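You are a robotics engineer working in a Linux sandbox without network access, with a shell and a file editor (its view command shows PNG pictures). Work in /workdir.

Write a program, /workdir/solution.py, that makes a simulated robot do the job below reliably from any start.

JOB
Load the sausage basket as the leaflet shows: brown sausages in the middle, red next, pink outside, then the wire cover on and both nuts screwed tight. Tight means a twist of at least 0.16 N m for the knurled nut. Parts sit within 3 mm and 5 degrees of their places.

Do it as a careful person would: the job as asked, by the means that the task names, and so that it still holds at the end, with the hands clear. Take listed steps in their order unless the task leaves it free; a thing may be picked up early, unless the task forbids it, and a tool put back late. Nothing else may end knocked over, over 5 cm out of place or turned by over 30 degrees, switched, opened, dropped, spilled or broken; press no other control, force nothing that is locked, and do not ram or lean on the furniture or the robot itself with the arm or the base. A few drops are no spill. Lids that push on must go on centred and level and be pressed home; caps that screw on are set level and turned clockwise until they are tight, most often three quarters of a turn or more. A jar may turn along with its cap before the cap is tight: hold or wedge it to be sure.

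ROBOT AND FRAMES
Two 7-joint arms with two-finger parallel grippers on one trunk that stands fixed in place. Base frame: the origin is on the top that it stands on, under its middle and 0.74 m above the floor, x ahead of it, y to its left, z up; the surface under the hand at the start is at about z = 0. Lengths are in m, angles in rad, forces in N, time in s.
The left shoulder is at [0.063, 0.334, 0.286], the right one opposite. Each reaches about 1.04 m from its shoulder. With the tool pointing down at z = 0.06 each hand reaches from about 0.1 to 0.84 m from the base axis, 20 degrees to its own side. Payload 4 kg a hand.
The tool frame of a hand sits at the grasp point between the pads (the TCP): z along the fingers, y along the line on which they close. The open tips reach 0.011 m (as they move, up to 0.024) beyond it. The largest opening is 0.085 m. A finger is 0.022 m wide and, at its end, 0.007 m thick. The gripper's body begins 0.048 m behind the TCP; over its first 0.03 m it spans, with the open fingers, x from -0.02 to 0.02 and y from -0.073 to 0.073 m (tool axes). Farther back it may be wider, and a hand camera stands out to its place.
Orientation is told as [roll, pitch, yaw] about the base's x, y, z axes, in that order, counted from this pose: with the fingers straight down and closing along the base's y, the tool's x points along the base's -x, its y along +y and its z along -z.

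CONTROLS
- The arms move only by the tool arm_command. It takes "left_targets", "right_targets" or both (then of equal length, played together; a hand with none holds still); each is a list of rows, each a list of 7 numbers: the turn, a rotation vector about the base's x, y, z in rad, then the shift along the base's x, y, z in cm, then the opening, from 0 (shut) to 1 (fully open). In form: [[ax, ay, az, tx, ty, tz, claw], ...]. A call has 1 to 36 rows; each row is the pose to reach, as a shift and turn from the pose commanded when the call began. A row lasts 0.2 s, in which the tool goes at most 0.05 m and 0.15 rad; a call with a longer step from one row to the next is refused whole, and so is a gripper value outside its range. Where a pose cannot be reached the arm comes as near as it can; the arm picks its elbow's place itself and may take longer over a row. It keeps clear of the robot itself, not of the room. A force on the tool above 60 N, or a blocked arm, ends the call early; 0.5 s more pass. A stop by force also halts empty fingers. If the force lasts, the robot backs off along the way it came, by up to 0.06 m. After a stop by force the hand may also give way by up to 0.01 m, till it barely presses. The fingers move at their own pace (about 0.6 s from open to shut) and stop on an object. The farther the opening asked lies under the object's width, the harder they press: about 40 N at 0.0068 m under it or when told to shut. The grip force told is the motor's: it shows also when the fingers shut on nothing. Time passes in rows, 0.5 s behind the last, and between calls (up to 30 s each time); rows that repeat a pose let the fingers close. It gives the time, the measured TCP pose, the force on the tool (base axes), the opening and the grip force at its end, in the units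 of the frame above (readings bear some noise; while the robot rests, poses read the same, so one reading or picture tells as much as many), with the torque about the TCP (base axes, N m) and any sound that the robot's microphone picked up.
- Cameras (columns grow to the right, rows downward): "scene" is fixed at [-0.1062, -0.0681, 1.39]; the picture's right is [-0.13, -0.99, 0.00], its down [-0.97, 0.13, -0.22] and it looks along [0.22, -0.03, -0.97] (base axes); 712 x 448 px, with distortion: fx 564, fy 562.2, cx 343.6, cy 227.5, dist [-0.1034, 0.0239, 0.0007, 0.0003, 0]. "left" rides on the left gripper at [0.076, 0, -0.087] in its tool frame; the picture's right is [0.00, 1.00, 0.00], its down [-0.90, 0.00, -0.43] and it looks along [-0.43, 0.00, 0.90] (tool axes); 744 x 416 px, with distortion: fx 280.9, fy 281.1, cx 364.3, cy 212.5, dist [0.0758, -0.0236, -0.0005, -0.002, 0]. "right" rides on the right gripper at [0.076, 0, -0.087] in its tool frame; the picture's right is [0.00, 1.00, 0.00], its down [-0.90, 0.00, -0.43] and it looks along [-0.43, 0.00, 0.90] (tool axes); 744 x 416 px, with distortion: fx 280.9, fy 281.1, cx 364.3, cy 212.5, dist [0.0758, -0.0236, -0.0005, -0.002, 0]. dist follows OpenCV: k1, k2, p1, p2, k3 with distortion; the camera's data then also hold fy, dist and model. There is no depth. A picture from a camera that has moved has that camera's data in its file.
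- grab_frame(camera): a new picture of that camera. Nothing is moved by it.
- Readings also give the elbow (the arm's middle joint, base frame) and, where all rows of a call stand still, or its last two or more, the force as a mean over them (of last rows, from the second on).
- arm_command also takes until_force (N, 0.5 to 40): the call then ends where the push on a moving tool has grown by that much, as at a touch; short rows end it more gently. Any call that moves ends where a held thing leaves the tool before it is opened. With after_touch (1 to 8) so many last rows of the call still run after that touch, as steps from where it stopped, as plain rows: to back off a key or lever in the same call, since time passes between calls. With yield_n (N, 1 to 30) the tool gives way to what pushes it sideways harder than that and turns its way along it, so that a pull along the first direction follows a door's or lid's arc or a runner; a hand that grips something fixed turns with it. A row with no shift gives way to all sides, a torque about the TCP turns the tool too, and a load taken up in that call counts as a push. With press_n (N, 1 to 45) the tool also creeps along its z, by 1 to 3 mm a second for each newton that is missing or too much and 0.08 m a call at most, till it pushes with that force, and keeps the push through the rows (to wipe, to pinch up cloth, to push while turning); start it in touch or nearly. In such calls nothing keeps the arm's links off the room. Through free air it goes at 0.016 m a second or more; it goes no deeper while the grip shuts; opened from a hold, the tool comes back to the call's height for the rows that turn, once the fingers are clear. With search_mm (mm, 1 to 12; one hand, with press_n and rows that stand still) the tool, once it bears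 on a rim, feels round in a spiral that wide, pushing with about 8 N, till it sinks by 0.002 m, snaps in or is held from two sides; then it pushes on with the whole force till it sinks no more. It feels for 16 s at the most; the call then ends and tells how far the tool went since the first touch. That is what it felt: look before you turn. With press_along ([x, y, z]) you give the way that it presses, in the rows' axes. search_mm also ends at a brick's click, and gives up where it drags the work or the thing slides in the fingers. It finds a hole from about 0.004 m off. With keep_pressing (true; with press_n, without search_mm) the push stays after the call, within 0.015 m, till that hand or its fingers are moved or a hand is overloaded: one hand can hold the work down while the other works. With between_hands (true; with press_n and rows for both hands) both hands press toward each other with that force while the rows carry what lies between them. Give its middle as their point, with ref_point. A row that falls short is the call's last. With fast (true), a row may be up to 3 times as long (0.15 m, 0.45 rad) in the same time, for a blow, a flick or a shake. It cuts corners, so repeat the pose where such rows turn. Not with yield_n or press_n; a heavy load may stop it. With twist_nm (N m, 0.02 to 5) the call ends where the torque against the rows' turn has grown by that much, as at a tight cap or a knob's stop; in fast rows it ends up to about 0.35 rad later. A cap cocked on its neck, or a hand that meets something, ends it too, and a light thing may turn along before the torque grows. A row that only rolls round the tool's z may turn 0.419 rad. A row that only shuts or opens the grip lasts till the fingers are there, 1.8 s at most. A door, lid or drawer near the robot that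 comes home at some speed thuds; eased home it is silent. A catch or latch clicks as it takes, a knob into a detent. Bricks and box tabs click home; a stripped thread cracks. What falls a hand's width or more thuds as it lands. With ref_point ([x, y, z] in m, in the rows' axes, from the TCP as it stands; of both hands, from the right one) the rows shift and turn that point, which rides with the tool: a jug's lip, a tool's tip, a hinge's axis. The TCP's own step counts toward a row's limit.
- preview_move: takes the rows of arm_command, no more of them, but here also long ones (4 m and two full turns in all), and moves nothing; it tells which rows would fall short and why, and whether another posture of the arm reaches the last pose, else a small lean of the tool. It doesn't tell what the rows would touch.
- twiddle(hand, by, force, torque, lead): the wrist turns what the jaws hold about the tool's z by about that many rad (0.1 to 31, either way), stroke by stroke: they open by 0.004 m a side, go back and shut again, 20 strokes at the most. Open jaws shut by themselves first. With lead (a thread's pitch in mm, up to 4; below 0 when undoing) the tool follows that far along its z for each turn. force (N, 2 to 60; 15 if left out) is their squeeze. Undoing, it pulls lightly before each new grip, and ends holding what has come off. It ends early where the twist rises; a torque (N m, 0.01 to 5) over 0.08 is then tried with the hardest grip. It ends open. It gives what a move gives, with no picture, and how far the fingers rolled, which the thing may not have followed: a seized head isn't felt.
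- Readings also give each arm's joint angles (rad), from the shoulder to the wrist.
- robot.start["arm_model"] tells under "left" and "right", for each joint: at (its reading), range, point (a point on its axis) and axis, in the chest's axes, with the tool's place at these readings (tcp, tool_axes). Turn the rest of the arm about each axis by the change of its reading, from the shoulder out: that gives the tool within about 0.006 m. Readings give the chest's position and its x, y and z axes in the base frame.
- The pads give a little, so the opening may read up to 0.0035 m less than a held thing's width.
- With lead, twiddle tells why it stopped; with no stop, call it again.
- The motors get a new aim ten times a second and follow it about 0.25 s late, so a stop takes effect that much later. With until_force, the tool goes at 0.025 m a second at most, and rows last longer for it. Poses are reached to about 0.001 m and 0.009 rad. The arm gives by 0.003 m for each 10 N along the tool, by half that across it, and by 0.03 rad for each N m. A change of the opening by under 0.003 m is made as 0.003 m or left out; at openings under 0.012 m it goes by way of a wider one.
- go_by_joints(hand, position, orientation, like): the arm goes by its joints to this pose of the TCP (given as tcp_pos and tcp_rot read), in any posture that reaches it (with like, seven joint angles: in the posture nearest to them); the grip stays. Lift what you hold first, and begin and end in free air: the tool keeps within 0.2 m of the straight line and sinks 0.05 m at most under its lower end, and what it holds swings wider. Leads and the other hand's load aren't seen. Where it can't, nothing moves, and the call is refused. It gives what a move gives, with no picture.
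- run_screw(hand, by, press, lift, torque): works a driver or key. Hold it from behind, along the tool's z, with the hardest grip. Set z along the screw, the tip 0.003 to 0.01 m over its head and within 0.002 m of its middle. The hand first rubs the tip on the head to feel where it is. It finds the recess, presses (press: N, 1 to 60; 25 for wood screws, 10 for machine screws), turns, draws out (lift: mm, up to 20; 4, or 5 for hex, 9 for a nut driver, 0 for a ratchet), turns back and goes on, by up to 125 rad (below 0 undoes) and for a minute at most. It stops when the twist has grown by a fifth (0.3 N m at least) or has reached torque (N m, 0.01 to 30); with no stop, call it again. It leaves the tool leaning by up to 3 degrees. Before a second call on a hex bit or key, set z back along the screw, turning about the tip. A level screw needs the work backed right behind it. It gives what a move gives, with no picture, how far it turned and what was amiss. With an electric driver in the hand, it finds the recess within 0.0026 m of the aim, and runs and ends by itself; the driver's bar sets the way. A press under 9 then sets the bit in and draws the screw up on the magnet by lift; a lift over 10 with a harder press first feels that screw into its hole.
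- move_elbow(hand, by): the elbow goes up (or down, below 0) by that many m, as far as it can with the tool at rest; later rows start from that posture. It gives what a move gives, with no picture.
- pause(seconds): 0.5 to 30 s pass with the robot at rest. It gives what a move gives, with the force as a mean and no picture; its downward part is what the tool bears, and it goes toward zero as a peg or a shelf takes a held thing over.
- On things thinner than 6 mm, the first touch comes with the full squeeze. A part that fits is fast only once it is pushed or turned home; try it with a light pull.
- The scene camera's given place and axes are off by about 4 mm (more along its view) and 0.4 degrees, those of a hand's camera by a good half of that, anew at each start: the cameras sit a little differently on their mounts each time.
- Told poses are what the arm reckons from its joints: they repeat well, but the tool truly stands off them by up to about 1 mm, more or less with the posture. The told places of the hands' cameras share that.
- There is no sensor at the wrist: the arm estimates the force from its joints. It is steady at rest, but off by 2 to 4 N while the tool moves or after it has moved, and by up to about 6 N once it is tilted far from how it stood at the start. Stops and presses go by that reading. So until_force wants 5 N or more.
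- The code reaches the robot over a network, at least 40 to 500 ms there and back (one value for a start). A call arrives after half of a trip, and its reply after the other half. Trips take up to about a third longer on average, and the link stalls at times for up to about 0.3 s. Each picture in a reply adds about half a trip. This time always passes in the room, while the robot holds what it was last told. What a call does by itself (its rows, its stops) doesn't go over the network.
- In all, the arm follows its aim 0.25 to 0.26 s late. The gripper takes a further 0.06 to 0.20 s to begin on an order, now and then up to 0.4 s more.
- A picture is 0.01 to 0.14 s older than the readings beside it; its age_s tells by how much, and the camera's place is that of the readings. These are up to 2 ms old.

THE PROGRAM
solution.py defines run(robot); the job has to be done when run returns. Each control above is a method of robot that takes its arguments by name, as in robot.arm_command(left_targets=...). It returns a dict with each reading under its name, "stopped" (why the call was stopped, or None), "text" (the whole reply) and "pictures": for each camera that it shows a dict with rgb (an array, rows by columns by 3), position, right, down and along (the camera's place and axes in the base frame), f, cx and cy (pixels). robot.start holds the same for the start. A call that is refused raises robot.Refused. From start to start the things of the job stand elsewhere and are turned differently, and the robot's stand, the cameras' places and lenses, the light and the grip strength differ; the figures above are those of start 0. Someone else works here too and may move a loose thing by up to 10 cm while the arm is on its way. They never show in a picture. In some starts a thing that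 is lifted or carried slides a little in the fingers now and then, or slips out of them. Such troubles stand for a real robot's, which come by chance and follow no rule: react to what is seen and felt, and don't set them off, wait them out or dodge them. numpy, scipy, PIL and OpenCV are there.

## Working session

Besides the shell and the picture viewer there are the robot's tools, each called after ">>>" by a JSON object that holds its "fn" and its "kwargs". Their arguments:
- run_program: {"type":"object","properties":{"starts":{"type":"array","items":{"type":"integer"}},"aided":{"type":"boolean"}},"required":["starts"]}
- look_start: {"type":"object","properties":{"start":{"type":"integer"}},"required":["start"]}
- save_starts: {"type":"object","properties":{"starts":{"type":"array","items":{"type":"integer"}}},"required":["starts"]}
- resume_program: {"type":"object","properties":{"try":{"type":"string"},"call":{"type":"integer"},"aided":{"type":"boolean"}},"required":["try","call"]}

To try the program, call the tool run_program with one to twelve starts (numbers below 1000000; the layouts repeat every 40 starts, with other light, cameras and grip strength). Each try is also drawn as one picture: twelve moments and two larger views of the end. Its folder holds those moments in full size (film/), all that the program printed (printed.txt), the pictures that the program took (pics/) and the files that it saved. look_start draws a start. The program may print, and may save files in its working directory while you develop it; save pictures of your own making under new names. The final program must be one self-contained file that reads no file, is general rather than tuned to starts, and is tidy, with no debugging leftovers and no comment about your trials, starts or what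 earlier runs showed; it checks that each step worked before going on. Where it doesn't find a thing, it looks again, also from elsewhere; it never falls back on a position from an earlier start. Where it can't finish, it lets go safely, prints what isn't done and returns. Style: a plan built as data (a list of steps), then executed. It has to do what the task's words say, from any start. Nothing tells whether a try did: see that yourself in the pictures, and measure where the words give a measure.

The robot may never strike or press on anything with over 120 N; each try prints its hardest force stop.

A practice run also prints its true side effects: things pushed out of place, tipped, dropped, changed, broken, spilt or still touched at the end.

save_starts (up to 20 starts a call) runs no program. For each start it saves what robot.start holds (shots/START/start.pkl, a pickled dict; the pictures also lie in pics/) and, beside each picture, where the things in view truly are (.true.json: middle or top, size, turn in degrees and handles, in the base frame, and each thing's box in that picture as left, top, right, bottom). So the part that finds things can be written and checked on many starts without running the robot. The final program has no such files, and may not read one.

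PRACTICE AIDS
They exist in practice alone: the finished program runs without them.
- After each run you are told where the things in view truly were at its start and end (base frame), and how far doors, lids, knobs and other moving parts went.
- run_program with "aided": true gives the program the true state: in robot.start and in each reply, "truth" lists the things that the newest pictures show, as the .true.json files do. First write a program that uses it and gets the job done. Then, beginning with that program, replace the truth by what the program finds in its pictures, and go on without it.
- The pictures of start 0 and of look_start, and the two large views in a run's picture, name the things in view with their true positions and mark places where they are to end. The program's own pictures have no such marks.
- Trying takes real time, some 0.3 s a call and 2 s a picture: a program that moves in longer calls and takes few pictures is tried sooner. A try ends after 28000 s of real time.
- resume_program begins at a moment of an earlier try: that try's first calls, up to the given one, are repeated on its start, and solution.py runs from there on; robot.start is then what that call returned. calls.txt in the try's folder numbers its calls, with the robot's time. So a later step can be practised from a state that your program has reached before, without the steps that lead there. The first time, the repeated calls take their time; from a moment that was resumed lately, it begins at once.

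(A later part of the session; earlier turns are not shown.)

```bash
cd /workdir && cat src/e_table.py
```

```text
# ---------------------------------------------------------------- finding things

def unsupported(view, spots, on_board, blinds):
    """How ill the ground at some spots agrees with being a board, or else the bare table."""
    spots = spots * (1, 1, 0) + BOARD / 2 * Z
    blue = view.sample(view.materials["table"], view.project(spots))[view.sees(spots, blinds)]
    return np.mean(blue if on_board else 1 - blue) if len(blue) > 1 else 0


def odd_sausage(view, frame, blinds):
    """A sausage's low end needs bare table, a raised middle a board."""
    low = SAUSAGE_HALF * X * (1 if frame[2, 0] < 0 else -1)
    raised = carry(frame, low)[2] > SAUSAGE_RADIUS + BOARD / 2
    return 0.1 * unsupported(view, carry(frame, np.outer((0.017, -0.017), Y) + (0 if raised else low)), raised, blinds)


def odd_nut(view, frame, blinds):
    """The bore is dark in the face that shows. A nut's top is plain; upside down it shows the hub's ring."""
    place, upright, up = frame[:3, 3], frame[2, 2] > 0.9, unit(view.eye - frame[:3, 3]) @ frame[:3, 2]
    odd = 0.2 * unsupported(view, circle(place, 0.021, count=8)[:, 0], place[2] > NUT_HALF + 0.8 * BOARD, blinds)
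    bore, *beside = view.light(carry(frame, np.outer((0, 0.0052, -0.0052), Y) + np.sign(up) * NUT_HALF * Z))
    odd += 0.15 * (ramp(np.mean(beside) - bore, 0.3, 0.05) if abs(up) > 0.15 else 0.6)
    face = [circle((NUT_HALF if upright else NUT_WAIST) * Z, radius)[:, 0] for radius in np.linspace(0.0055, 0.009, 8)]
    face = carry(frame, np.stack(face, 1))
    face = face[view.sees(face, blinds).all(1)]
    if abs(frame[2, 2]) > 0.9 and len(face) > 10 and norm(place - view.eye) < 0.45:
        ring = ramp(np.median(np.ptp(view.light(face), axis=1)), 0.07, 0.17)
        odd += 0.25 * (ring if upright else 1 - ring)
    return odd + 0.04 * (not upright)


@dataclass
class Looks:
    """How one kind of thing shows in pictures."""
    outline: object
    material: str
    spread: tuple       # how far it is looked for: three shifts and three turns
    planes: tuple       # the heights at which a new one is sought; all but the first only at the basket
    turns: int          # at how many headings
    sides: tuple        # how far inside and outside of its outline the material is compared
    share: float        # how much of a new one must be in sight
    proof: float        # and how well that must agree
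    count: int = 1
    rests: tuple = ((0, 0),)    # how it can lie on the table or a board: (height, lean)
    seats: tuple = ()           # and how in the basket
    oddness: object = None      # what else in a picture speaks against a way to lie


NUT_LIES = ((NUT_HALF, 0), (NUT_RADIUS, np.pi / 2), (NUT_HALF, np.pi), (0.0102, 0.72))
SAUSAGE_LIES = ((SAUSAGE_RADIUS, 0), (SAUSAGE_RADIUS + BOARD, 0), (0.0173, 0.14), (0.0173, -0.14))
LOOKS = {kind: Looks(sausage_outline, kind, (0.01, 0.01, 0.006, 1e-4, 0.1, 0.15), (0.016, 0.04), 24, (0.005, 0.005),
                     0.8, 0.66, 2, SAUSAGE_LIES, ((SLOT_Z, 0),), odd_sausage) for kind in SAUSAGES}
LOOKS["nut"] = Looks(nut_outline, "brass", (0.01, 0.01, 0.005, 0.1, 0.1, 0.3), (0.01, 0.052, 0.03), 1, (0.003, 0.004),
                     0.7, 0.7, 2, tuple((z + under, lean) for under in (0, BOARD) for z, lean in NUT_LIES),
                     ((STARTED_NUT_Z, 0), (TIGHT_NUT_Z, 0)), odd_nut)
LOOKS["cover"] = Looks(cover_outline, "pale", (0.008, 0.008, 0.008, 0.05, 0.05, 0.05), (0.0, STUD_SHOULDER, 0.02), 90,
                       (0.001, 0.005), 0.5, 0.66, seats=((STUD_SHOULDER, 0),))
LOOKS["basket"] = Looks(basket_outline, "dark", (0.01, 0.01, 0.001, 0.005, 0.005, 0.05), (0.0,), 60,
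                        (0.003, 0.009), 0.5, 0.57)
LEAFLET = Looks(leaflet_outline, "pale", (0.02, 0.02, 0.002, 0.003, 0.003, 0.05), (0.0,), 90, (0.01, 0.01), 0.4, 0.45)
CELL, FINE = 0.01, 0.0025
POOR, FAIR, GOOD = 0.33, 0.42, 0.85     # agreements at which a known thing is given up, kept, and beyond question


def laid(view, frame, height, yaw=0.0, lean=0.0):
    """The frame at a height that shows at the same place in the picture."""
    sight = frame[:3, 3] - view.eye
    return lying(*(view.eye + sight * (height - view.eye[2]) / sight[2]), heading(frame) + yaw, lean)


def refit(view, looks, frame, blinds, doubt=None, in_basket=False):
    """The best match near a frame. One picture tells depth poorly, so unmoved or resting poses go first."""
    def fit(start, spread, reach):
        tip = turn(1, leaning(start))
        found = match(view, lambda eye: looks.outline(eye @ tip) @ tip.T, looks.material, start @ pose(axes=tip.T),
                      np.minimum(looks.spread, spread), blinds, reach)
        return replace(found, frame=found.frame @ pose(axes=tip))

    def merit(found):
        odd = looks.oddness(view, found.frame, blinds) if looks.oddness and not in_basket else 0
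        return found.agreement - odd - 0.2 * abs(found.frame[2, 0]) * (looks.material != "brass")

    free = fit(frame, 1, looks.spread[0])
    if not free.share:
        return free
    slack = 0.0005 + 0.003 * norm(frame[:3, 3] - view.eye)
    options = [(merit(free) - (0.07 if in_basket else 0.15), free)]
    if doubt:
        doubt = max(doubt, 0.001) + slack / 2
        still = fit(frame, (doubt, doubt, slack / 2, 0.005, 0.005, doubt / 0.15), 0.004)
        options.append((merit(still), replace(still, doubt=free.doubt)))
    for height, lean in looks.seats if in_basket else looks.rests:
        fallen = abs(np.sin(lean)) > 0.5
        if abs(height - free.frame[2, 3]) > 0.015 or fallen and max(option[0] for option in options) > GOOD:
            continue
        for yaw in np.arange(8 if fallen else 1) * np.pi / 4:
            spread = (1, 1, slack, 0.005, 0.005 + 0.04 * (0 < abs(lean) < 0.5), 1)
            rest = fit(laid(view, free.frame, height, yaw, lean), spread, 0.006 if fallen else 0.003)
            tipped = bool(doubt) and abs(rest.frame[2, 2] - frame[2, 2]) > 0.2
            options.append((merit(rest) - 0.01 - 2 * abs(height - frame[2, 3]) - 0.08 * tipped, rest))
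    return max(options, key=lambda option: option[0])[1]


def refit_held(view, looks, frame, blinds):
    """The best match of a thing between the fingers, where it can only slide along the pads and swing."""
    def fit(start, slide, swing):
        spread = np.minimum(looks.spread, (slide, 0.0005, slide, 0.004, swing, 0.004))
        return match(view, looks.outline, looks.material, start, spread, blinds, 4 * slide)

    options = [(fit(frame, 0.0008, 0.004), 0), (fit(frame, 0.002, 0.004), 0.03), (fit(frame, 0.002, 0.15), 0.08)]
    options += [(fit(shifted(frame, -drop * Z), 0.0012, 0.004), 0.05) for drop in (0.004, 0.008, 0.012)]
    if max(found.agreement for found, _ in options) < FAIR:
        options += [(fit(moved(frame, (x, 0, z, 0, swing, 0)), 0.003, 0.15), 0.15)
                    for x, z, swing in itertools.product((-0.024, -0.008, 0.008, 0.024), (0, -0.01), (0, 0.25, -0.25))]
    return max(options, key=lambda option: option[0].agreement - option[1])[0]


def likely_frames(view, looks, cells, open_to_view, height, most):
    """The frames at which the picture, laid flat over the table's cells, fits a thing's outline best."""
    line = looks.outline(5 * Z)
    line = line[line[:, 0, 2] < 0.04]
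    fine = grid(*(np.arange(cells[0, 0, i], cells[-1, -1, i], FINE) for i in (0, 1)), height + np.median(line[:, 0, 2]))
    picture = np.minimum(np.atleast_3d(view.sample(view.materials[looks.material], view.project(fine)))[..., 0], 1)
    picture = cv2.GaussianBlur(picture * cv2.resize(open_to_view.astype(np.float32), picture.shape[::-1]), (0, 0), 0.7)
    half = int((norm(line[:, 0]).max() + looks.sides[1]) / FINE) + 2
    yaws, scores = np.linspace(-np.pi / 2, np.pi / 2, looks.turns, endpoint=False), []
    for yaw in yaws:
        kernel = np.zeros((2 * half + 1,) * 2, np.float32)
        for side, weight in ((-looks.sides[0], 1), (looks.sides[1], -1)):
            spots = (line[:, 0] + side * unit(line[:, 2] * (1, 1, 0))) @ turn(2, yaw).T
            np.add.at(kernel, tuple(np.rint(spots[:, :2] / FINE).astype(int).T + half), weight / len(line))
        scores.append(cv2.filter2D(picture, -1, kernel, borderType=cv2.BORDER_CONSTANT))
    best, which = np.max(scores, 0), np.argmax(scores, 0)
    least = max(0.12, 0.5 * best.max() * (looks.count == 1))
    peaks = np.argwhere((best == ndimage.maximum_filter(best, 13)) & (best > least))
    peaks = sorted(peaks, key=lambda peak: -best[tuple(peak)])[:most]
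    return [lying(*fine[i, j, :2], height, yaws[which[i, j]]) for i, j in peaks]


def sausage_colour(view, frame, blinds):
    """Red shows best on the side toward the camera; pink and brown differ in how light their top is."""
    eye, tones = carry(inverse(frame), view.eye), []
    for part in (1, 1 / 3):
        angles = part * np.arctan2(eye[1], eye[2]) + np.linspace(-0.5, 0.5, 7)
        spots = grid(np.linspace(-0.04, 0.04, 15), SAUSAGE_RADIUS * np.sin(angles), SAUSAGE_RADIUS * np.cos(angles))
        spots = carry(frame, spots[view.sees(carry(frame, spots), blinds)])
        if len(spots) < 50:
            return None
        tones.append(view.sample(view.tones, view.project(spots)))
    side, top = tones
    if np.percentile(side[:, 0], 65) > 0.47:
        return "red"
    return "pink" if np.percentile(top[:, 2] - top[:, 0], 70) > 0.12 else "brown"


def table_edge(view):
    """Where the table ends on the right, next to the fence."""
    ys = np.arange(-1.2, -0.3, 0.005)
    blue = view.sample(view.materials["table"], view.project(grid(np.arange(-0.05, 0.7, 0.01), ys, 0.0)))
    return ys[ndimage.correlate1d(blue.mean(0), [-1] * 10 + [0] + [1] * 10).argmax()]


class Table:
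    """What is known of the table and the things on it."""

    def __init__(self, scene):
        self.edge, self.things = table_edge(scene), []
        self.leaflet = Thing("leaflet", None, doubt=0.02)
        self.cells = grid(np.arange(-0.06, 0.645, CELL), self.edge + np.arange(0, 0.88, CELL), 0.0)
        self.bare = np.zeros(self.cells.shape[:2], bool)
        self.interest = np.zeros(self.bare.shape)     # how much each cell is worth a look
        self.middle = np.array([0.25, self.edge + 0.36, 0])
        self.wonder(self.middle, 0.4)

    @property
    def basket(self):
        return next((thing for thing in self.things if thing.kind == "basket"), None)

    def of(self, kind):
        return [thing for thing in self.things if thing.kind == kind and not thing.lost]

    def missing(self):
        return [kind for kind in ("basket", "cover", *SAUSAGES, "nut") if len(self.of(kind)) < LOOKS[kind].count]

    def tall(self):
        return tall_things(self.edge, self.leaflet.frame)

    def solids(self, but=None):
        return [solid for thing in self.things if thing is not but for solid in thing.solids()]

    def blinds(self, thing, but=()):
        """What the things hide of one of them."""
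        others = [other for other in self.things if other not in (thing, *but) and not other.lost]
        handle = thing.blinds()[:1] if thing.kind == "cover" else []
        return [solid for other in others for solid in other.blinds()] + handle

    def in_basket(self, thing):
        if thing.kind == "basket" or not self.basket:
            return False
        return (abs(carry(inverse(self.basket.frame), thing.place)) < (0.14, 0.05, 0.07)).all()

    def riders(self):
        """The things in and on the basket."""
        return [thing for thing in self.things if self.in_basket(thing) and not thing.held]

    def pinned(self):
        """The things that are held in the basket by others."""
        riders = self.riders()
        covered, screwed_on = any(thing.kind == "cover" for thing in riders), any(thing.turned for thing in riders)
        return [thing for thing in riders if covered and thing.kind in SAUSAGES or screwed_on and thing.kind == "cover"]

    def wonder(self, place, radius):
        """Makes the cells round a place, and less so all others, worth a look."""
        near = ramp(norm((self.cells - place)[..., :2]), radius + 0.05, radius)
        self.interest = np.maximum(self.interest, 0.03 + near)

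    def lose(self, thing):
        """Forgets where a thing is; the basket is kept, for what lies in it."""
        thing.lost = True
        self.wonder(thing.place, 0.12)
        self.things = [other for other in self.things if not other.lost or other.kind == "basket"]

    def update(self, view, blinds, inspection=False):
        """Takes in a picture of a hand's camera: follows the known things, and seeks the missing ones.

        What is placed already goes with the basket, and is only judged anew at an inspection.
        """
        open_to_view = self.chart(view, blinds, 0.62)
        blinds = blinds + self.tall()
        for thing in self.things:
            thing.seen = False
        for kinds in (("basket",), ("cover",), (*SAUSAGES, "nut")):
            for thing in [thing for kind in kinds for thing in self.of(kind)]:
                if not (thing.held or thing.placed and not inspection or thing in self.pinned()
                        or thing in self.riders() and self.basket.lost):
                    self.follow(view, thing, blinds)
            for kind in kinds:
                self.seek(view, kind, open_to_view, blinds)
        self.interest[open_to_view & (norm(self.cells - view.eye) < 0.5) & ~view.dazzled(self.cells)] *= 0.1

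    def overlook(self, scene, blinds):
        """Seeks missing sausages in the scene camera's picture, which is first lined up with the basket."""
        blinds = blinds + self.tall()
        for basket in self.of("basket"):
            found = refit(scene, LOOKS["basket"], basket.frame, blinds + self.blinds(basket))
            if found.agreement > FAIR and found.share > 0.3:
                scene.frame = shifted(scene.frame, basket.place - found.frame[:3, 3])
        for kind in SAUSAGES:
            self.seek(scene, kind, scene.sees(self.cells + 0.015 * Z, blinds), blinds)

    def chart(self, view, blinds, farthest):
        """Finds the leaflet and notes where the table is bare; gives the cells that are open to view."""
        near = (norm(self.cells - view.eye) < farthest) & (unit(view.eye - self.cells)[..., 2] > 0.45)
        open_to_view, leaflet = near & view.sees(self.cells + 0.015 * Z, blinds), self.leaflet
        starts = [leaflet.frame] if leaflet.frame is not None else [
            start for start in likely_frames(view, LEAFLET, self.cells, open_to_view, 0.0, 12)
            if start[0, 0] > 0.9 and start[0, 3] > 0.38 and start[1, 3] < self.edge + 0.65]
        matches = [refit(view, LEAFLET, start, blinds) for start in starts]
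        for found in sorted(matches, key=lambda found: -found.agreement):
            if found.agreement > LEAFLET.proof and found.share > LEAFLET.share and found.doubt < leaflet.doubt:
                leaflet.frame, leaflet.doubt = found.frame, found.doubt
                break
        open_to_view &= view.sees(self.cells + 0.015 * Z, self.tall())
        clear = open_to_view & view.sees(self.cells, blinds + self.solids(), 0.005)
        self.bare[clear] = view.sample(view.materials["table"], view.project(self.cells))[clear] > 0.4
        return open_to_view

    def follow(self, view, thing, blinds):
        """Corrects a known thing's frame, or gives it up if it is plainly not there."""
        looks, blinds = LOOKS[thing.kind], blinds + self.blinds(thing)
        found = refit(view, looks, thing.frame, blinds, thing.doubt, self.in_basket(thing))
        thing.dazzled = view.dazzled(circle(thing.place, 0.022)[:, 0], looks.material).mean() > 0.15
        steepness, shift = unit(view.eye - thing.place)[2], norm(found.frame[:3, 3] - thing.place)
        plain = found.share > 0.6 * looks.share and found.doubt < 0.004 and steepness > 0.4
        if found.agreement > FAIR and found.share > 0.1 and shift < 0.003 + 2 * thing.doubt * plain \
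                or found.agreement > looks.proof and plain:
            thing.seen = found.doubt < 0.004
            ahead = unit(thing.place - view.eye) @ view.frame[:3, 2] > 0.85
            if found.doubt < (2 if ahead else 0.7) * max(thing.doubt, 0.001) or shift > 3 * found.doubt:
                self.settle(thing, found)
            elif thing is self.basket and any(other.held for other in self.things):
                self.settle(thing, replace(found, doubt=thing.doubt))   # for aiming, even a part of it counts
            if thing.kind in SAUSAGES and plain and not thing.placed and steepness > 0.6:
                thing.colours += (sausage_colour(view, thing.frame, blinds),)
                thing.kind = max((thing.kind, *SAUSAGES), key=thing.colours.count)
        elif plain and (found.agreement < POOR or shift > 0.003 + 2 * thing.doubt):
            if not (thing.turned or thing.dazzled):
                self.lose(thing)

    def settle(self, thing, found):
        """Gives a thing a new frame; what lies in the basket goes along with it."""
        for rider in self.riders() if thing is self.basket else ():
            rider.frame = found.frame @ inverse(thing.frame) @ rider.frame
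        thing.frame, thing.doubt, thing.seen, thing.lost = found.frame, found.doubt, True, False

    def seek(self, view, kind, open_to_view, blinds):
        """Adds the things of a kind that the picture shows and that are not yet known."""
        looks = LOOKS[kind]
        for height in looks.planes:
            if kind not in self.missing() or not open_to_view.any() or height > looks.planes[0] and not self.riders():
                return
            for start in likely_frames(view, looks, self.cells, open_to_view, height, 5 * looks.count ** 2):
                if (kind in self.missing() and not self.taken(view, kind, start)
                        and (height == looks.planes[0] or norm(start[:3, 3] - self.basket.place) < 0.16)):
                    self.admit(view, Thing(kind, start), blinds)

    def taken(self, view, kind, frame):
        """Whether what shows at a frame is a thing that is known already."""
        others = [solid for thing in self.things if thing.kind != "basket" for solid in thing.blinds()[:1]]
        return LOOKS[kind].count > 1 and struck(view.eye, frame[None, :3, 3], others, beyond=0.06)[0]

    def admit(self, view, thing, blinds):
        """Takes a thing for real if its outline and its colour are borne out."""
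        looks, old = LOOKS[thing.kind], self.basket if thing.kind == "basket" else None
        riders = self.riders() if old else []
        if old and abs(wrap(heading(thing.frame) - heading(old.frame))) > np.pi / 2:
            thing.frame = thing.frame @ lying(0, 0, 0, np.pi)
        blinds = blinds + self.blinds(thing, riders)
        for rider in riders:
            blinds += Thing(rider.kind, thing.frame @ inverse(old.frame) @ rider.frame).blinds()
        found = refit(view, looks, thing.frame, blinds, None, self.in_basket(thing))
        if found.agreement > POOR:
            found = refit(view, looks, laid(view, found.frame, thing.place[2]), blinds, None, self.in_basket(thing))
        if (found.agreement < looks.proof or found.share < looks.share * (0.6 if riders else 1)
                or found.doubt > 0.005 * max(view.eye[2], 1) or self.taken(view, thing.kind, found.frame)
                or thing.kind in SAUSAGES and sausage_colour(view, found.frame, blinds) != thing.kind):
            return
        self.settle(old or thing, found)
        self.things += [] if old else [thing]
        if thing.kind == "nut" and self.in_basket(thing):
            on_stud = norm(abs(carry(inverse(self.basket.frame), thing.place)[:2]) - (STUD_X, 0)) < 0.004
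            thing.turned = START_TURN if on_stud else None
        for other in self.of("brown") if thing.kind == "cover" else ():
            if not other.held and other not in self.riders() and distance(other.place, thing.solids()[1:]) < 0.02:
                self.lose(other)    # that was the cover's wooden handle

    def free_spots(self, thing, lie):
        """Goals on bare table with room round them, the nearest to the basket first."""
        random, room = np.random.default_rng(0), ndimage.distance_transform_edt(np.pad(self.bare, 1))[1:-1, 1:-1] * CELL
        balls = np.array(GRIPS[thing.kind].outline, float)[:, :3]
        solids, spots = self.solids(thing) + TRUNK + self.tall(), []
        for cell in random.permutation(self.cells[room > 0.03])[:1500]:
            frame = lying(*cell[:2], lie[0], random.uniform(0, 2 * np.pi), lie[1])
            points = carry(frame, np.vstack([balls, balls * (1, 0, 1)]))
            under = ndimage.map_coordinates(room, ((points - self.cells[0, 0]) / CELL).T[:2], order=1)
            if under.min() > 0.03 and cell[1] < self.edge + 0.7 and distance(points, solids).min() > 0.03:
                spots.append(Goal(frame))
        return sorted(spots, key=lambda spot: norm(spot.frame[:3, 3] - self.basket.place - 0.1 * X))[:200:5]
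```

```bash
cd /workdir && cat src/c_things.py src/f_body.py
```

```text
# ---------------------------------------------------------------- things, and ways to take them

BASKET_BARS = [np.sort(bar, 0) for side in (1, -1) for bar in (     # rails, end bars and racks, each by two corners
    ((-0.137, side * 0.056, 0.005), (0.137, side * 0.063, 0.0228)),
    ((side * 0.1163, -0.056, 0.005), (side * 0.137, 0.056, 0.0127)),
    ((-0.1163, side * 0.0283, 0.005), (0.1163, side * 0.0378, 0.0135)))]
WIRE_RADIUS = 0.00125
COVER_WIRES = ([((-0.127, y, 0.002), (0.127, y, 0.002)) for y in (0.0501, 0.0331, 0.0161, -0.0161, -0.0331, -0.0501)]
               + [((x, -0.05, 0.006), (x, 0.05, 0.006)) for x in (0.04, -0.04)]
               + [((x, y, 0.0026), (x, 5 * y, 0.0026)) for x in (0.127, -0.127) for y in (0.01, -0.01)])


@dataclass(eq=False)
class Thing:
    """Sausages and nuts have their frame in the middle, basket and cover at the underside."""
    kind: str
    frame: np.ndarray
    turned: float = None    # how far a nut is screwed on, once its thread has caught
    tight: bool = False
    doubt: float = 0.01     # how far off the frame may be
    seen: bool = False      # whether the newest picture showed it
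    dazzled: bool = False   # whether that picture was burnt out there
    held: bool = False
    placed: bool = False    # whether the inspections found it in its seat
    offsets: tuple = ()     # how far from its seat each of them saw it
    colours: tuple = ()     # what each clear look took a sausage for
    hemmed: bool = False    # whether the fingers met something on their way round it
    lost: bool = False

    @property
    def place(self):
        return self.frame[:3, 3]

    @property
    def fallen(self):
        return self.frame[2, 2] < 0.85

    def solids(self):
        frame = self.frame
        if self.kind in SAUSAGES:
            return [box(frame, -SAUSAGE_HALF * X, SAUSAGE_HALF * X, SAUSAGE_RADIUS)]
        if self.kind == "nut":
            return [box(frame, (-0.005, -0.005, -0.001), (0.005, 0.005, 0.001), 0.007)]
        if self.kind == "cover":
            return [box(frame, (-0.13, -0.052, 0), (0.13, 0.052, 0.003)),
                    box(frame, (-0.05, -0.009, 0.006), (0.05, 0.009, 0.043))]
        return ([box(frame, *bar) for bar in BASKET_BARS]
                + [box(frame, (-0.117, y - 0.005, 0), (0.117, y + 0.005, 0.027)) for y in (0.033, -0.033)]
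                + [box(frame, (x, 0, 0), (x, 0, top - radius), radius)
                   for x in (STUD_X, -STUD_X) for top, radius in ((STUD_SHOULDER, 0.007), (STUD_TOP, 0.003))])

    def blinds(self):
        """The solids that hide what lies behind them."""
        if self.kind != "cover":
            return self.solids()
        return self.solids()[1:] + [box(self.frame, *np.sort(wire, 0), WIRE_RADIUS) for wire in COVER_WIRES]


@dataclass(eq=False)
class Goal:
    """Where a thing is to go: a frame on another thing or, without one, on the table."""
    seat: np.ndarray
    base: Thing = None

    @property
    def frame(self):
        return self.base.frame @ self.seat if self.base else self.seat


@dataclass
class Grip:
    """How the fingers take one kind of thing."""
    width: float        # the opening that reads when it is held
    squeeze: float      # the opening to ask for
    ready: float        # the opening on the way down
    release: float      # the opening that lets it go
    middle: float       # the height in the thing's frame that the fingers aim at
    depth: float        # how far below that the tips go
    floor: float        # how far below that a corner of the tips may go
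    yaws: tuple
    rolls: tuple
    shifts: tuple
    outline: list       # the thing as balls, in its frame
    rough: bool = False     # whether it only serves to move the thing to a better spot

    def tool(self, pitch, shift=0.0):
        """The tool's pose in the thing's frame."""
        axes = turn(1, pitch) @ DOWN
        corner = 0.004 + 0.007 * abs(np.sin(pitch)) - 0.004 * abs(np.cos(pitch))
        tip = (shift + 0.005 * axes[0, 2], 0, self.middle + np.sign(axes[2, 2]) * min(self.depth, self.floor - corner))
        return pose(tip - finger_reach(self.width) * axes[:, 2], axes)

    def load(self, in_hand):
        """The held thing as balls in the tool frame."""
        balls = np.array(self.outline, float)
        return [np.column_stack([carry(in_hand, balls[:, :3]), balls[:, 3]])]


GRIPS = dict.fromkeys(SAUSAGES, Grip(
    0.0223, 0.0195, 0.034, 0.029, 0.0, 0.0065, 0.009, (0, np.pi), (0, 0.15, -0.15, 0.3, -0.3), (0, 0.013, -0.013),
    [(x, 0, 0, SAUSAGE_RADIUS) for x in np.linspace(-SAUSAGE_HALF, SAUSAGE_HALF, 5)]))
GRIPS["cover"] = Grip(
    0.018, 0.0, 0.04, 0.034, HANDLE_Z, 0.012, 0.016, (0, np.pi), (0,), (0,),
    [(x, y, 0.003, 0.003) for x in np.linspace(-0.134, 0.134, 7) for y in (-0.05, 0.05)])
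GRIPS["nut"] = Grip(
    0.0248, 0.0, 0.04, 0.033, 0.0, 0.004, 0.006, tuple(np.arange(12) * np.pi / 6), (0,), (0,),
    [(0, 0, 0, 0.008)])
ROUGH_GRIPS = dict.fromkeys(SAUSAGES, [     # wide fingers set askew turn a sausage their way as they shut
    replace(GRIPS["red"], ready=opening, yaws=(skew, -skew, np.pi + skew, np.pi - skew), rough=True)
    for skew, opening in ((0.45, 0.055), (0.9, 0.08))])
ROUGH_GRIPS["nut"] = [replace(GRIPS["nut"], yaws=tuple(np.arange(24) * np.pi / 12), rough=True)]
TIPS_OVER_SAUSAGE = Grip(0.0, 0.0, 0.0, 0.0, SAUSAGE_RADIUS + 0.005, 0.0, 0.0, (0, np.pi), (0,), (0,), [])
PITCHES = (0, 0.15, -0.15, 0.3, -0.3, 0.45, -0.45, 0.6, -0.6, 0.8, -0.8, 0.95, -0.95)
NEAR, HOVER = 0.028, 0.075


def approach(tool):
    """The poses from which a hand comes to a tool pose: from afar along its fingers, then straight down."""
    near = shifted(tool, NEAR * Z)
    return [shifted(near, -HOVER * tool[:3, 2]), near, tool]


@dataclass
class Reach:
    """A way to bring a hand to a frame: the frame is turned by `variant`, and the tool stands at `tool` in that."""
    cost: float
    target: object
    variant: np.ndarray
    tool: np.ndarray
    joints: np.ndarray
    opening: float
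    sweep: float

    def tool_at(self, frame):
        return frame @ self.variant @ self.tool


def screwed(tool, centre, angle):
    """A tool pose turned clockwise about the upright through a point, going down with the thread."""
    axes = turn(2, -angle)
    return pose(centre - axes @ centre - Z * NUT_LEAD * angle / (2 * np.pi), axes) @ tool


def tilt_cost(tool, need_of_view=1):
    """Upright fingers are best; leaning the camera toward the table also spoils its view."""
    pitch = leaning(tool @ pose(axes=DOWN))
    if abs(pitch) > 1.05 or abs(tool[2, 1]) > 0.35:
        return np.inf
    return 0.4 * abs(pitch) + 0.7 * need_of_view * max(-pitch, 0)


def easiest_reach(space, targets, tool, variants, start, toll, bound, sweep):
    """Of (target, frame, small solids) and (cost, variant), the cheapest Reach under the bound, or None.

    The toll gives the cost of a tool pose. With a sweep, the hand must also be able to turn that far about the target.
    """
    best = None
    for (cost, variant), (target, frame, small) in itertools.product(variants, targets):
        tools = approach(frame @ variant @ tool)
        cost += toll(tools[2])
        if cost >= bound:
            continue
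        tools += [screwed(tools[2], frame[:3, 3], a) for a in np.linspace(0, sweep, int(np.ceil(sweep / 0.5)) + 1)[1:]]
        if not all(space.arm.within_reach(t) for t in tools):
            continue
        gap = min(space.hand_gap(t) for t in tools[:2] + tools[3:])
        fit = min(space.hand_gap(t, small) for t in tools[2:]) if gap > 0.008 else -1
        if fit < -0.007 or space.hand_gap(tools[2]) < -0.0005:
            continue
        cost += 30 * max(0.025 - gap, 0) + 400 * max(0.001 - fit, 0)
        found = space.posture(tools) if cost < bound else None
        if found:
            cost += found[0] + 0.03 * norm(found[1] - start)
            if cost < bound:
                best, bound = Reach(cost, target, variant, tool, found[1], space.opening, sweep), cost
    return best


def variants_of(yaws, rolls, fingers=None, floor=1.0):
    """The turns of a frame that serve alike, with their costs. The fingers' balls are raised above the floor."""
    variants = []
    for roll, yaw in itertools.product(rolls, yaws):
        axes = turn(2, yaw) @ turn(0, roll)
        lift = 0 if fingers is None or not roll else max((fingers[:, 3] - fingers[:, :3] @ axes[2]).max() - floor, 0)
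        variants.append((3 * abs(roll) + 500 * lift, pose(lift * Z, axes)))
    return variants


def leaflet_solid(frame, half_width=0.21):
    """A leaflet that leans back from the middle of its front foot."""
    return box(frame @ pose(axes=turn(1, np.pi / 6)), (0, -half_width, -0.05), (0.15, half_width, 0.305))


def tall_things(edge, leaflet):
    """Fence, leaflets and the next job's gear; a leaflet that is not yet seen may stand anywhere at the back."""
    room = np.eye(4)
    return [box(room, (-2, -3, -1), (2, edge - 0.02, 3)), box(room, (0.9, -3, -1), (2, 3, 3)),
            box(room, (0.1, edge + 0.94, -1), (2, 3, 0.25)), leaflet_solid(lying(0.44, edge + 1.18, 0, 0), 0.4),
            leaflet_solid(lying(0.44, edge + 0.4, 0, 0), 0.4) if leaflet is None else leaflet_solid(leaflet)]


# ---------------------------------------------------------------- moving

STRIDES = (0.9,) * 6 + (1.4,)       # how far each joint turns in one joint move


def change(start, end):
    """The rotation vector and the shift from one pose to another, in the base's axes."""
    return Rotation.from_matrix(end[:3, :3] @ start[:3, :3].T).as_rotvec(), end[:3, 3] - start[:3, 3]


class Body:
    """The robot's controls, in terms of poses."""

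    def __init__(self, robot):
        self.robot, self.reply = robot, robot.start
        self.aims = {hand: self.tool(hand) for hand in HANDS}     # the poses last commanded
        self.asked = dict.fromkeys(HANDS, FULL_OPENING)
        self.random = np.random.default_rng(0)

    def joints(self, hand):
        return np.array(self.reply[hand + "_joint angles"])

    def tool(self, hand):
        axes = Rotation.from_euler("xyz", self.reply[hand + "_tcp_rot"]).as_matrix() @ DOWN
        return pose(self.reply[hand + "_tcp_pos"], axes)

    def opening(self, hand):
        return self.reply[hand + "_opening"]

    def upward_force(self, hand):
        return self.reply[hand + "_ft_force"][2]

    def solids(self):
        return TRUNK + [solid for hand in HANDS for solid in ARMS[hand].solids(self.joints(hand))]

    def call(self, control, **arguments):
        """Runs a control and tells why it was stopped, if it was."""
        try:
            self.reply = getattr(self.robot, control)(**arguments)
        except self.robot.Refused as refusal:
            raise Trouble(f"{control} was refused: {refusal}") from None
        return self.reply["stopped"]

    def travel(self, hand, goal, space):
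        """Goes to a posture by short joint moves along a clear route."""
        arm, here = ARMS[hand], self.joints(hand)
        for via in space.route(here, goal, self.random):
            for joints in np.linspace(here, via, int(max(abs(via - here) / STRIDES)) + 2)[1:]:
                tool = arm.tool(joints)
                stop = self.call("go_by_joints", hand=hand, position=tool[:3, 3].tolist(), like=joints.tolist(),
                                 orientation=Rotation.from_matrix(tool[:3, :3] @ DOWN).as_euler("xyz").tolist())
                self.aims[hand] = self.tool(hand) if stop else tool
                if stop or norm(arm.balls(self.joints(hand))[0] - arm.balls(joints)[0]).max() > 0.03:
                    raise Trouble(stop or "the arm came to another posture")
            here = via

    def follow(self, hand, tools, opening=None, **options):
        """Sets the fingers, then goes through the poses, one a row; tells why it was stopped, if it was."""
        here = self.aims[hand]
        if opening not in (None, self.asked[hand]):
            self.asked[hand], tools = opening, [here, *tools]
        if not tools:
            return None
        rows = [np.r_[spin, 100 * shift, self.asked[hand] / FULL_OPENING].tolist()
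                for spin, shift in (change(here, tool) for tool in tools)]
        stop = self.call("arm_command", **{hand + "_targets": rows}, **options)
        self.aims[hand] = self.tool(hand) if stop else tools[-1]
        return stop

    def line(self, hand, tool, step):
        """Poses from the one last commanded to the tool pose, at most a step apart."""
        here = self.aims[hand]
        spin, shift = change(here, tool)
        count = int(max(norm(shift) / step, norm(spin) / 0.1)) + 1
        return [pose(here[:3, 3] + shift * f, Rotation.from_rotvec(spin * f).as_matrix() @ here[:3, :3])
                for f in np.linspace(0, 1, count + 1)[1:]]

    def move(self, hand, tool, step=0.02):
        """Goes straight through free air, and corrects if the pose reads wrong."""
        for within in (0.0012, 0.0018, 0.003):
            stop = self.follow(hand, self.line(hand, tool, step) + [tool])
            if stop:
                raise Trouble(stop)
            if norm(self.tool(hand)[:3, 3] - tool[:3, 3]) < within:
                return
            self.aims[hand] = self.tool(hand)
        raise Trouble("the hand did not come to its pose")

    def lower(self, hand, tool, force):
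        """Goes slowly down to the pose or to a touch; tells how far above the pose the hand is.

        The force reading wavers, so a stop far above the pose is only believed the second time.
        """
        for _ in range(2):
            stop = self.follow(hand, self.line(hand, tool, 0.003), until_force=force)
            short = self.tool(hand)[2, 3] - tool[2, 3]
            if stop:
                self.aims[hand] = shifted(tool, short * Z)
            if not stop or short < 0.0035:
                break
        return short

    def fingers(self, hand, opening):
        self.follow(hand, [], opening)
```

```bash
cd /workdir && cat tools/lib.py tools/job.py tools/replay.py src/dev_log.py src/dev_truth.py b.sh build.sh; cat runs/045_start232/pics/140_right.json; ls runs/045_start232/pics | head -12
```

```text
import sys,os,time; sys.path.insert(0,'/workdir/tools')
for _f in os.environ.get('SRC','a_head b_arm c_things d_view e_table dev_truth').split(): exec(compile(open(f'/workdir/src/{_f}.py').read(),_f,'exec'))
from data import *
np.set_printoptions(precision=2,suppress=True,linewidth=200)
def tool_of(r,h=None):
    h=h or r['camera']; return pose(r['reply'][h+'_tcp_pos'],Rotation.from_euler('xyz',r['reply'][h+'_tcp_rot']).as_matrix()@DOWN)
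def draw(view,im,outline,frame,blinds=(),s=1,org=(0,0),col=(0,255,0)):
    line=outline(carry(inverse(frame),view.eye)); P=carry(frame,line[:,0]); seen=view.sees(P,blinds,0.001); uv=view.project(P)
    for p,k in zip(uv,seen):
        if p[0]>-50: cv2.circle(im,tuple(np.round(((p-org+0.5)*s-0.5)*16).astype(int).tolist()),14,col if k else (255,0,255),-1,cv2.LINE_AA,4)
def zoom(rgb,x0,y0,w,h,s,g=0.75):
    im=cv2.copyMakeBorder(rgb,300,300,300,300,cv2.BORDER_CONSTANT)[y0+300:y0+h+300,x0+300:x0+w+300]
    return cv2.resize((255*(im/255.)**g).astype(np.uint8),None,fx=s,fy=s,interpolation=cv2.INTER_CUBIC)
def sheet(ims,cols,f='/workdir/tmp/g.png'):
    while len(ims)%cols: ims.append(np.zeros_like(ims[0]))
    cv2.imwrite(f,np.vstack([np.hstack(ims[i:i+cols]) for i in range(0,len(ims),cols)])[...,::-1])
def delta(a,b):
    d=inverse(a)@b; return np.r_[d[:3,3]*1000,np.degrees(Rotation.from_matrix(d[:3,:3]).as_rotvec())]
def resid(view,outline,material,frame,blinds=(),R=4):
    """per point: place, way out, offset of the nearest clear edge in mm, strength"""
    line=outline(carry(inverse(frame),view.eye)); seen=view.sees(carry(frame,line[:,0]),blinds,0.001); places,along,out=np.moveaxis(line[seen],1,0)
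    if not seen.any(): return np.zeros((0,3,3)),np.zeros(0),np.zeros(0),np.zeros((0,3)),np.zeros(0,int)
    pixels=view.project(carry(frame,places)); flows=np.stack([view.project(carry(frame,places+1e-5*a))-pixels for a in np.eye(3)],-1)/1e-5
    n=unit(np.einsum("nij,nj->ni",flows,along)@[[0,1],[-1,0]]); n*=np.sign(np.einsum("ni,nij,nj->n",n,flows,out))[:,None]; g=np.einsum("ni,nij->nj",n,flows)
    o=np.arange(-2*R-6,2*R+7)/2; e=view.edges(material,pixels[:,None]+o[:,None]*n[:,None],4); k=(e*np.exp(-.5*(o/R*1.5)**2)).argmax(1); w=e*(abs(o-o[k][:,None])<=1)
    return line[seen],(w@o)/(w.sum(1)+1e-9)/norm(g)*1000,e[np.arange(len(k)),k],unit(g),np.nonzero(seen)[0]
def calib(n):
    st=pickle.load(open(f'/workdir/shots/{n}/start.pkl','rb')) if n<40 else None; out={}
    for h in HANDS:
        v=View(st['pictures'][h]); T=tool_of(dict(reply=st),h); loc=inverse(v.frame)@T; line=pad_outline(st[h+'_opening'])
        L=np.stack([carry(loc,line[:,0]),line[:,1]@loc[:3,:3].T,line[:,2]@loc[:3,:3].T],1)
        m=max([match(v,lambda e:L,None,moved(v.frame,np.r_[dx,dy,0,0,0,0]),[.004]*3+[.004]*3,[],0.005) for dx in(0,.003,-.003) for dy in(0,.003,-.003)],key=lambda m:m.agreement)
        out[h]=(inverse(m.frame@loc)@v.frame,inverse(m.frame)@v.frame)
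    return out
LOOK={'basket':(basket_outline,'dark',[.008,.008,.002,.006,.006,.05]),'cover':(cover_outline,'pale',[.008,.008,.002,.01,.01,.05]),'nut':(nut_outline,'brass',[.008,.008,.002,.01,.01,1e-4])}
LOOK.update({k:(sausage_outline,k,[.008,.008,.005,1e-4,.1,.15]) for k in SAUSAGES})
def scenes(runs=RUNS,which=0):
    for run in runs:
        M=calib(int(run.split('start')[1])%40)
        for r in looks(run):
            h=r['camera']
            if h=='scene': continue
            T=tool_of(r); v=View(r['picture'],T@M[h][0] if which==0 else Camera(r['picture']).frame@M[h][1])
            bl=finger_blinds(T,r['reply'][h+'_opening'])+TRUNK+[s for a in HANDS for s in ARMS[a].solids(np.array(r['reply'][a+'_joint angles']))[:2 if a==h else 5]]
            things=to_things(r['truth'])[0]
            for t in things:
                t.held=bool(r['held']) and r['held'][1]==t.kind and norm(carry(t.frame,GRIPS[t.kind].middle*Z)-carry(T,0.02*Z))<0.03
                t.bl=bl+[s for u in things if u is not t for s in u.blinds()]+(t.solids()[1:] if t.kind=='cover' else [])
            r['run']=run; yield r,v,T,things
def recs(run):
    """the looks of a recorded run: (record, view, tool, true things)"""
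    R=pickle.load(open(f'/workdir/runs/{run}/rec.pkl','rb')); st=R[0][2]; reply=st; n=0
    M={h:true_mount(st['pictures'][h],tool_of(dict(reply=st),h),st[h+'_opening']) for h in HANDS}
    for name,k,rep in R[1:]:
        if isinstance(rep,str): continue
        if name!='grab_frame': reply=rep; continue
        n+=1; h=k['camera']
        if h=='scene': continue
        r=dict(camera=h,reply=reply,picture=rep['pictures'][h],truth=rep.get('truth',[]),name=f'{run}:{n}',i=n,run=run)
        r['bl']=finger_blinds(tool_of(r),reply[h+'_opening'])+TRUNK+[s for a in HANDS for s in ARMS[a].solids(np.array(reply[a+'_joint angles']))[:2 if a==h else 5]]
        r['view']=lambda r=r,h=h:View(r['picture'],tool_of(r)@M[h]); yield r
import sys,pickle,time; sys.path.insert(0,'/workdir/tmp')
open('/workdir/tmp/prog.py','w').write(''.join(open(f'/workdir/src/{f}.py').read() for f in 'a_head b_arm c_things d_view e_table f_body g_job'.split()))
from prog import *
import prog
np.set_printoptions(precision=3,suppress=True,linewidth=200)
def load(run): return pickle.load(open(f'/workdir/tmp/job_{run}.pkl','rb'))
"""replays a recorded run through the program and pickles the job at the n-th printed trouble that holds a text: replay.py run text [n]"""
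import sys,pickle,types,builtins
sys.path.insert(0,'/workdir/tmp')
open('/workdir/tmp/prog.py','w').write(''.join(open(f'/workdir/src/{f}.py').read() for f in 'a_head b_arm c_things d_view e_table f_body g_job'.split()))
import prog
run,text,n=sys.argv[1],sys.argv[2],int(sys.argv[3]) if len(sys.argv)>3 else 1
R=pickle.load(open(f'/workdir/runs/{run}/rec.pkl','rb'))
class Fake:
    class Refused(Exception): pass
    start=R[0][2]; i=0
    def __getattr__(s,name):
        def f(**k):
            Fake.i+=1; nm,kk,rep=R[Fake.i]; assert nm==name,(Fake.i,nm,name)
            if isinstance(rep,str): raise s.Refused(rep)
            return rep
        return f
jobs=[]; init=prog.Job.__init__
def keep(s,r): jobs.append(s); init(s,r)
prog.Job.__init__=keep
def pr(*a):
    global n
    builtins.print(Fake.i,*a); n-=text in str(a[0])
    if n==0:
        j=jobs[0]; j.robot=j.body.robot=types.SimpleNamespace(start=R[0][2]); j.step=None; j.tries.clear(); pickle.dump(j,open(f'/workdir/tmp/job_{run}.pkl','wb')); sys.exit()
prog.print=pr
prog.run(Fake())

import pickle,time,builtins
np.set_printoptions(precision=1,suppress=True,linewidth=220)
def LOG(*a):
    open('log.txt','a').write(' '.join(str(round(float(x),4) if isinstance(x,(float,np.floating)) else x) for x in a)+'\n')
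def print(*a):
    LOG('PRINT',*a); builtins.print(f"[{_S['job'].body.reply['time']:.0f}s]" if _S.get('job') else '',*a)
_S=dict(n=0,truth=[],rec=[])
class _Robot:
    def __init__(s,r):
        if len(r.start.get('pictures',{}))<3:
            st=dict(r.pause(seconds=0.5)); fr=[r.grab_frame(camera=c) for c in ('left','right','scene')]; st['pictures']={c:p for f in fr for c,p in f['pictures'].items()}; st['truth']=fr[2].get('truth',[]); r.start=st
        s.r=r; s.start=r.start; s.Refused=r.Refused; _S['truth']=r.start.get('truth',[]); _S['rec'].append(('start',None,{k:v for k,v in r.start.items()}))
    def __getattr__(s,name):
        def f(**k):
            try: rep=getattr(s.r,name)(**k)
            except s.Refused as e: _S['rec'].append((name,k,str(e))); raise
            keep=dict(rep)
            if name=='grab_frame':
                _S['truth']=rep.get('truth',[]); _S['n']+=1
            else: keep.pop('pictures',None); keep.pop('truth',None)
            _S['rec'].append((name,k,keep)); 
            if rep.get('stopped'): LOG('   stop',name,rep['stopped'][:70])
            return rep
        return f
def _err(t,truth):
    c=[u for u in truth if u.kind==t.kind or u.kind in SAUSAGES and t.kind in SAUSAGES]
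    u=min(c,key=lambda u:norm(u.place-t.place),default=None)
    if u is None or norm(u.place-t.place)>0.03: return f'{t.kind}?'
    e=(t.place-u.place)*1000; a=np.degrees(wrap(heading(t.frame)-heading(u.frame),np.pi))
    return f"{t.kind[:2]}{'*' if t.held else ''}{'' if u.kind==t.kind else '!='+u.kind}({e[0]:.1f},{e[1]:.1f},{e[2]:.1f}"+('' if t.kind=='nut' else f',{a:.1f}°')+')'
def _wrap(cls,name,after=None,before=None):
    f=getattr(cls,name)
    def g(self,*a,**k):
        if before: before(self,*a,**k)
        r=f(self,*a,**k)
        if after: after(self,r,*a,**k)
        return r
    setattr(cls,name,g)
def _look(job,r,hand,reply=None,inspection=False):
    _S['job']=job; truth=to_things(_S['truth'])[0]; eye=job.body.tool(hand)[:3,3]
    near=[t for t in job.table.things if t.seen and (t.kind in('basket','cover') or norm(t.place-eye)<0.2 and norm((t.place-eye)[:2])<0.07) or t.held]
    LOG(f"  look{_S['n']} {hand[0]} t{job.body.reply['time']:.0f} z{eye[2]:.2f} miss{job.table.missing()}",*([_err(t,truth) for t in near] if truth else [t.kind[:2] for t in near]))
    if truth and job.hold:
        u=min(truth,key=lambda u:norm(u.place-job.hold.thing.place)); _S['ih']=carry(inverse(job.body.tool(hand)),u.place)*1000
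        if norm(_S['ih']-_S['ih0'])>2.2: LOG('  SLID',_S['ih']-_S['ih0'],'tilt',u.tilt)
_wrap(Job,'look',_look)
_wrap(Table,'lose',before=lambda T,t:LOG('  LOSE',t.kind,t.place*1000))
_wrap(Job,'take',lambda j,r,hand,reach:LOG('take',hand,reach.target.kind,'open',j.body.opening(hand),'F',j.body.reply[hand+'_grip_force'],'cost',round(reach.cost,1),'pitch',round(-reach.tool[0,2],2)))
_wrap(Job,'take',lambda j,r,hand,reach:_S.update(ih0=j.hold.in_hand[:3,3]*1000))
_wrap(Job,'relay',before=lambda j,things,goals:print('relay',things[0].kind))
_wrap(Job,'roll_clear',before=lambda j,t:print('roll',t.kind,(t.place*1000).round()))
_wrap(Job,'set_down',before=lambda j,*a:print('set_down',j.hold.thing.kind))
_wrap(Body,'lower',lambda b,r,hand,tool,force:LOG('  lower short',round(r*1000,1)))
_wrap(Job,'start_thread',lambda j,r:LOG('  thread',r))
def _insp(j,r,plan):
    B=j.table.basket; LOG('inspect',*[f"{t.kind[:2]}{carry(inverse(B.frame),t.place)*1000}" +'P'*int(t.placed) for t in j.table.riders() if t not in j.table.pinned()])
_wrap(Job,'inspect',_insp)
_rh=refit_held
def refit_held(view,looks,frame,blinds):
    m=_rh(view,looks,frame,blinds); d=inverse(frame)@m.frame; LOG('  held a',round(m.agreement,2),'s',round(m.share,2),d[:3,3]*1000,round(np.degrees(d[0,2]),1)); return m
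_wd=Job.withdraw
_wrap(Job,'withdraw',before=lambda j,hand,grip:LOG('withdraw',[(round(t.turned/6.283,2),t.tight) for t in j.table.of('nut') if t.turned]))
_run=run
def run(robot):
    t0=time.process_time()
    try: _run(_Robot(robot))
    finally:
        pickle.dump(_S['rec'],open('rec.pkl','wb')); print('looks',_S['n'],'cpu',round(time.process_time()-t0))

KIND={'beef sausage':'brown','chorizo sausage':'red','pork sausage':'pink','knurled nut':'nut','wire cover':'cover','sausage basket':'basket'}
def to_things(T):
    out=[];leaf=[]
    for t in T:
        k=KIND.get(t['name']); c=t['centre']; a=np.radians(t['yaw'])
        if t['name']=='leaflet': leaf.append(lying(c[0],c[1],0,a+np.pi/2)@lying(-0.095,0,0,0))
        if not k: continue
        if k in('cover','basket'): f=lying(c[0],c[1],c[2]-t['size'][2]/2,a)
        elif k=='nut': f=lying(*c,0)
        else: f=lying(*c,a+np.pi/2)
        th=Thing(k,f); th.tilt=t['tilt']; out.append(th)
    return out,leaf
#!/bin/bash
cd /workdir; ./build.sh a_head b_arm c_things d_view e_table f_body g_job dev_truth dev_log && python -c "import solution"
#!/bin/bash
cd /workdir/src; for f in "$@"; do cat $f.py; done > ../solution.py
{"position": [0.2423, 0.0347, 0.3951], "right": [0.3332, 0.9428, 0.0003], "down": [0.9423, -0.333, -0.0337], "along": [-0.0317, 0.0115, -0.9995], "f": 280.9, "cx": 364.3, "cy": 212.5, "fy": 281.1, "dist": [0.0758, -0.0236, -0.0005, -0.002, 0], "model": "radial", "age_s": 0.035}000_left.json
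000_left.png
000_right.json
000_right.png
000_scene.json
000_scene.png
007_left.json
007_left.png
011_left.json
011_left.png
015_left.json
015_left.png
```

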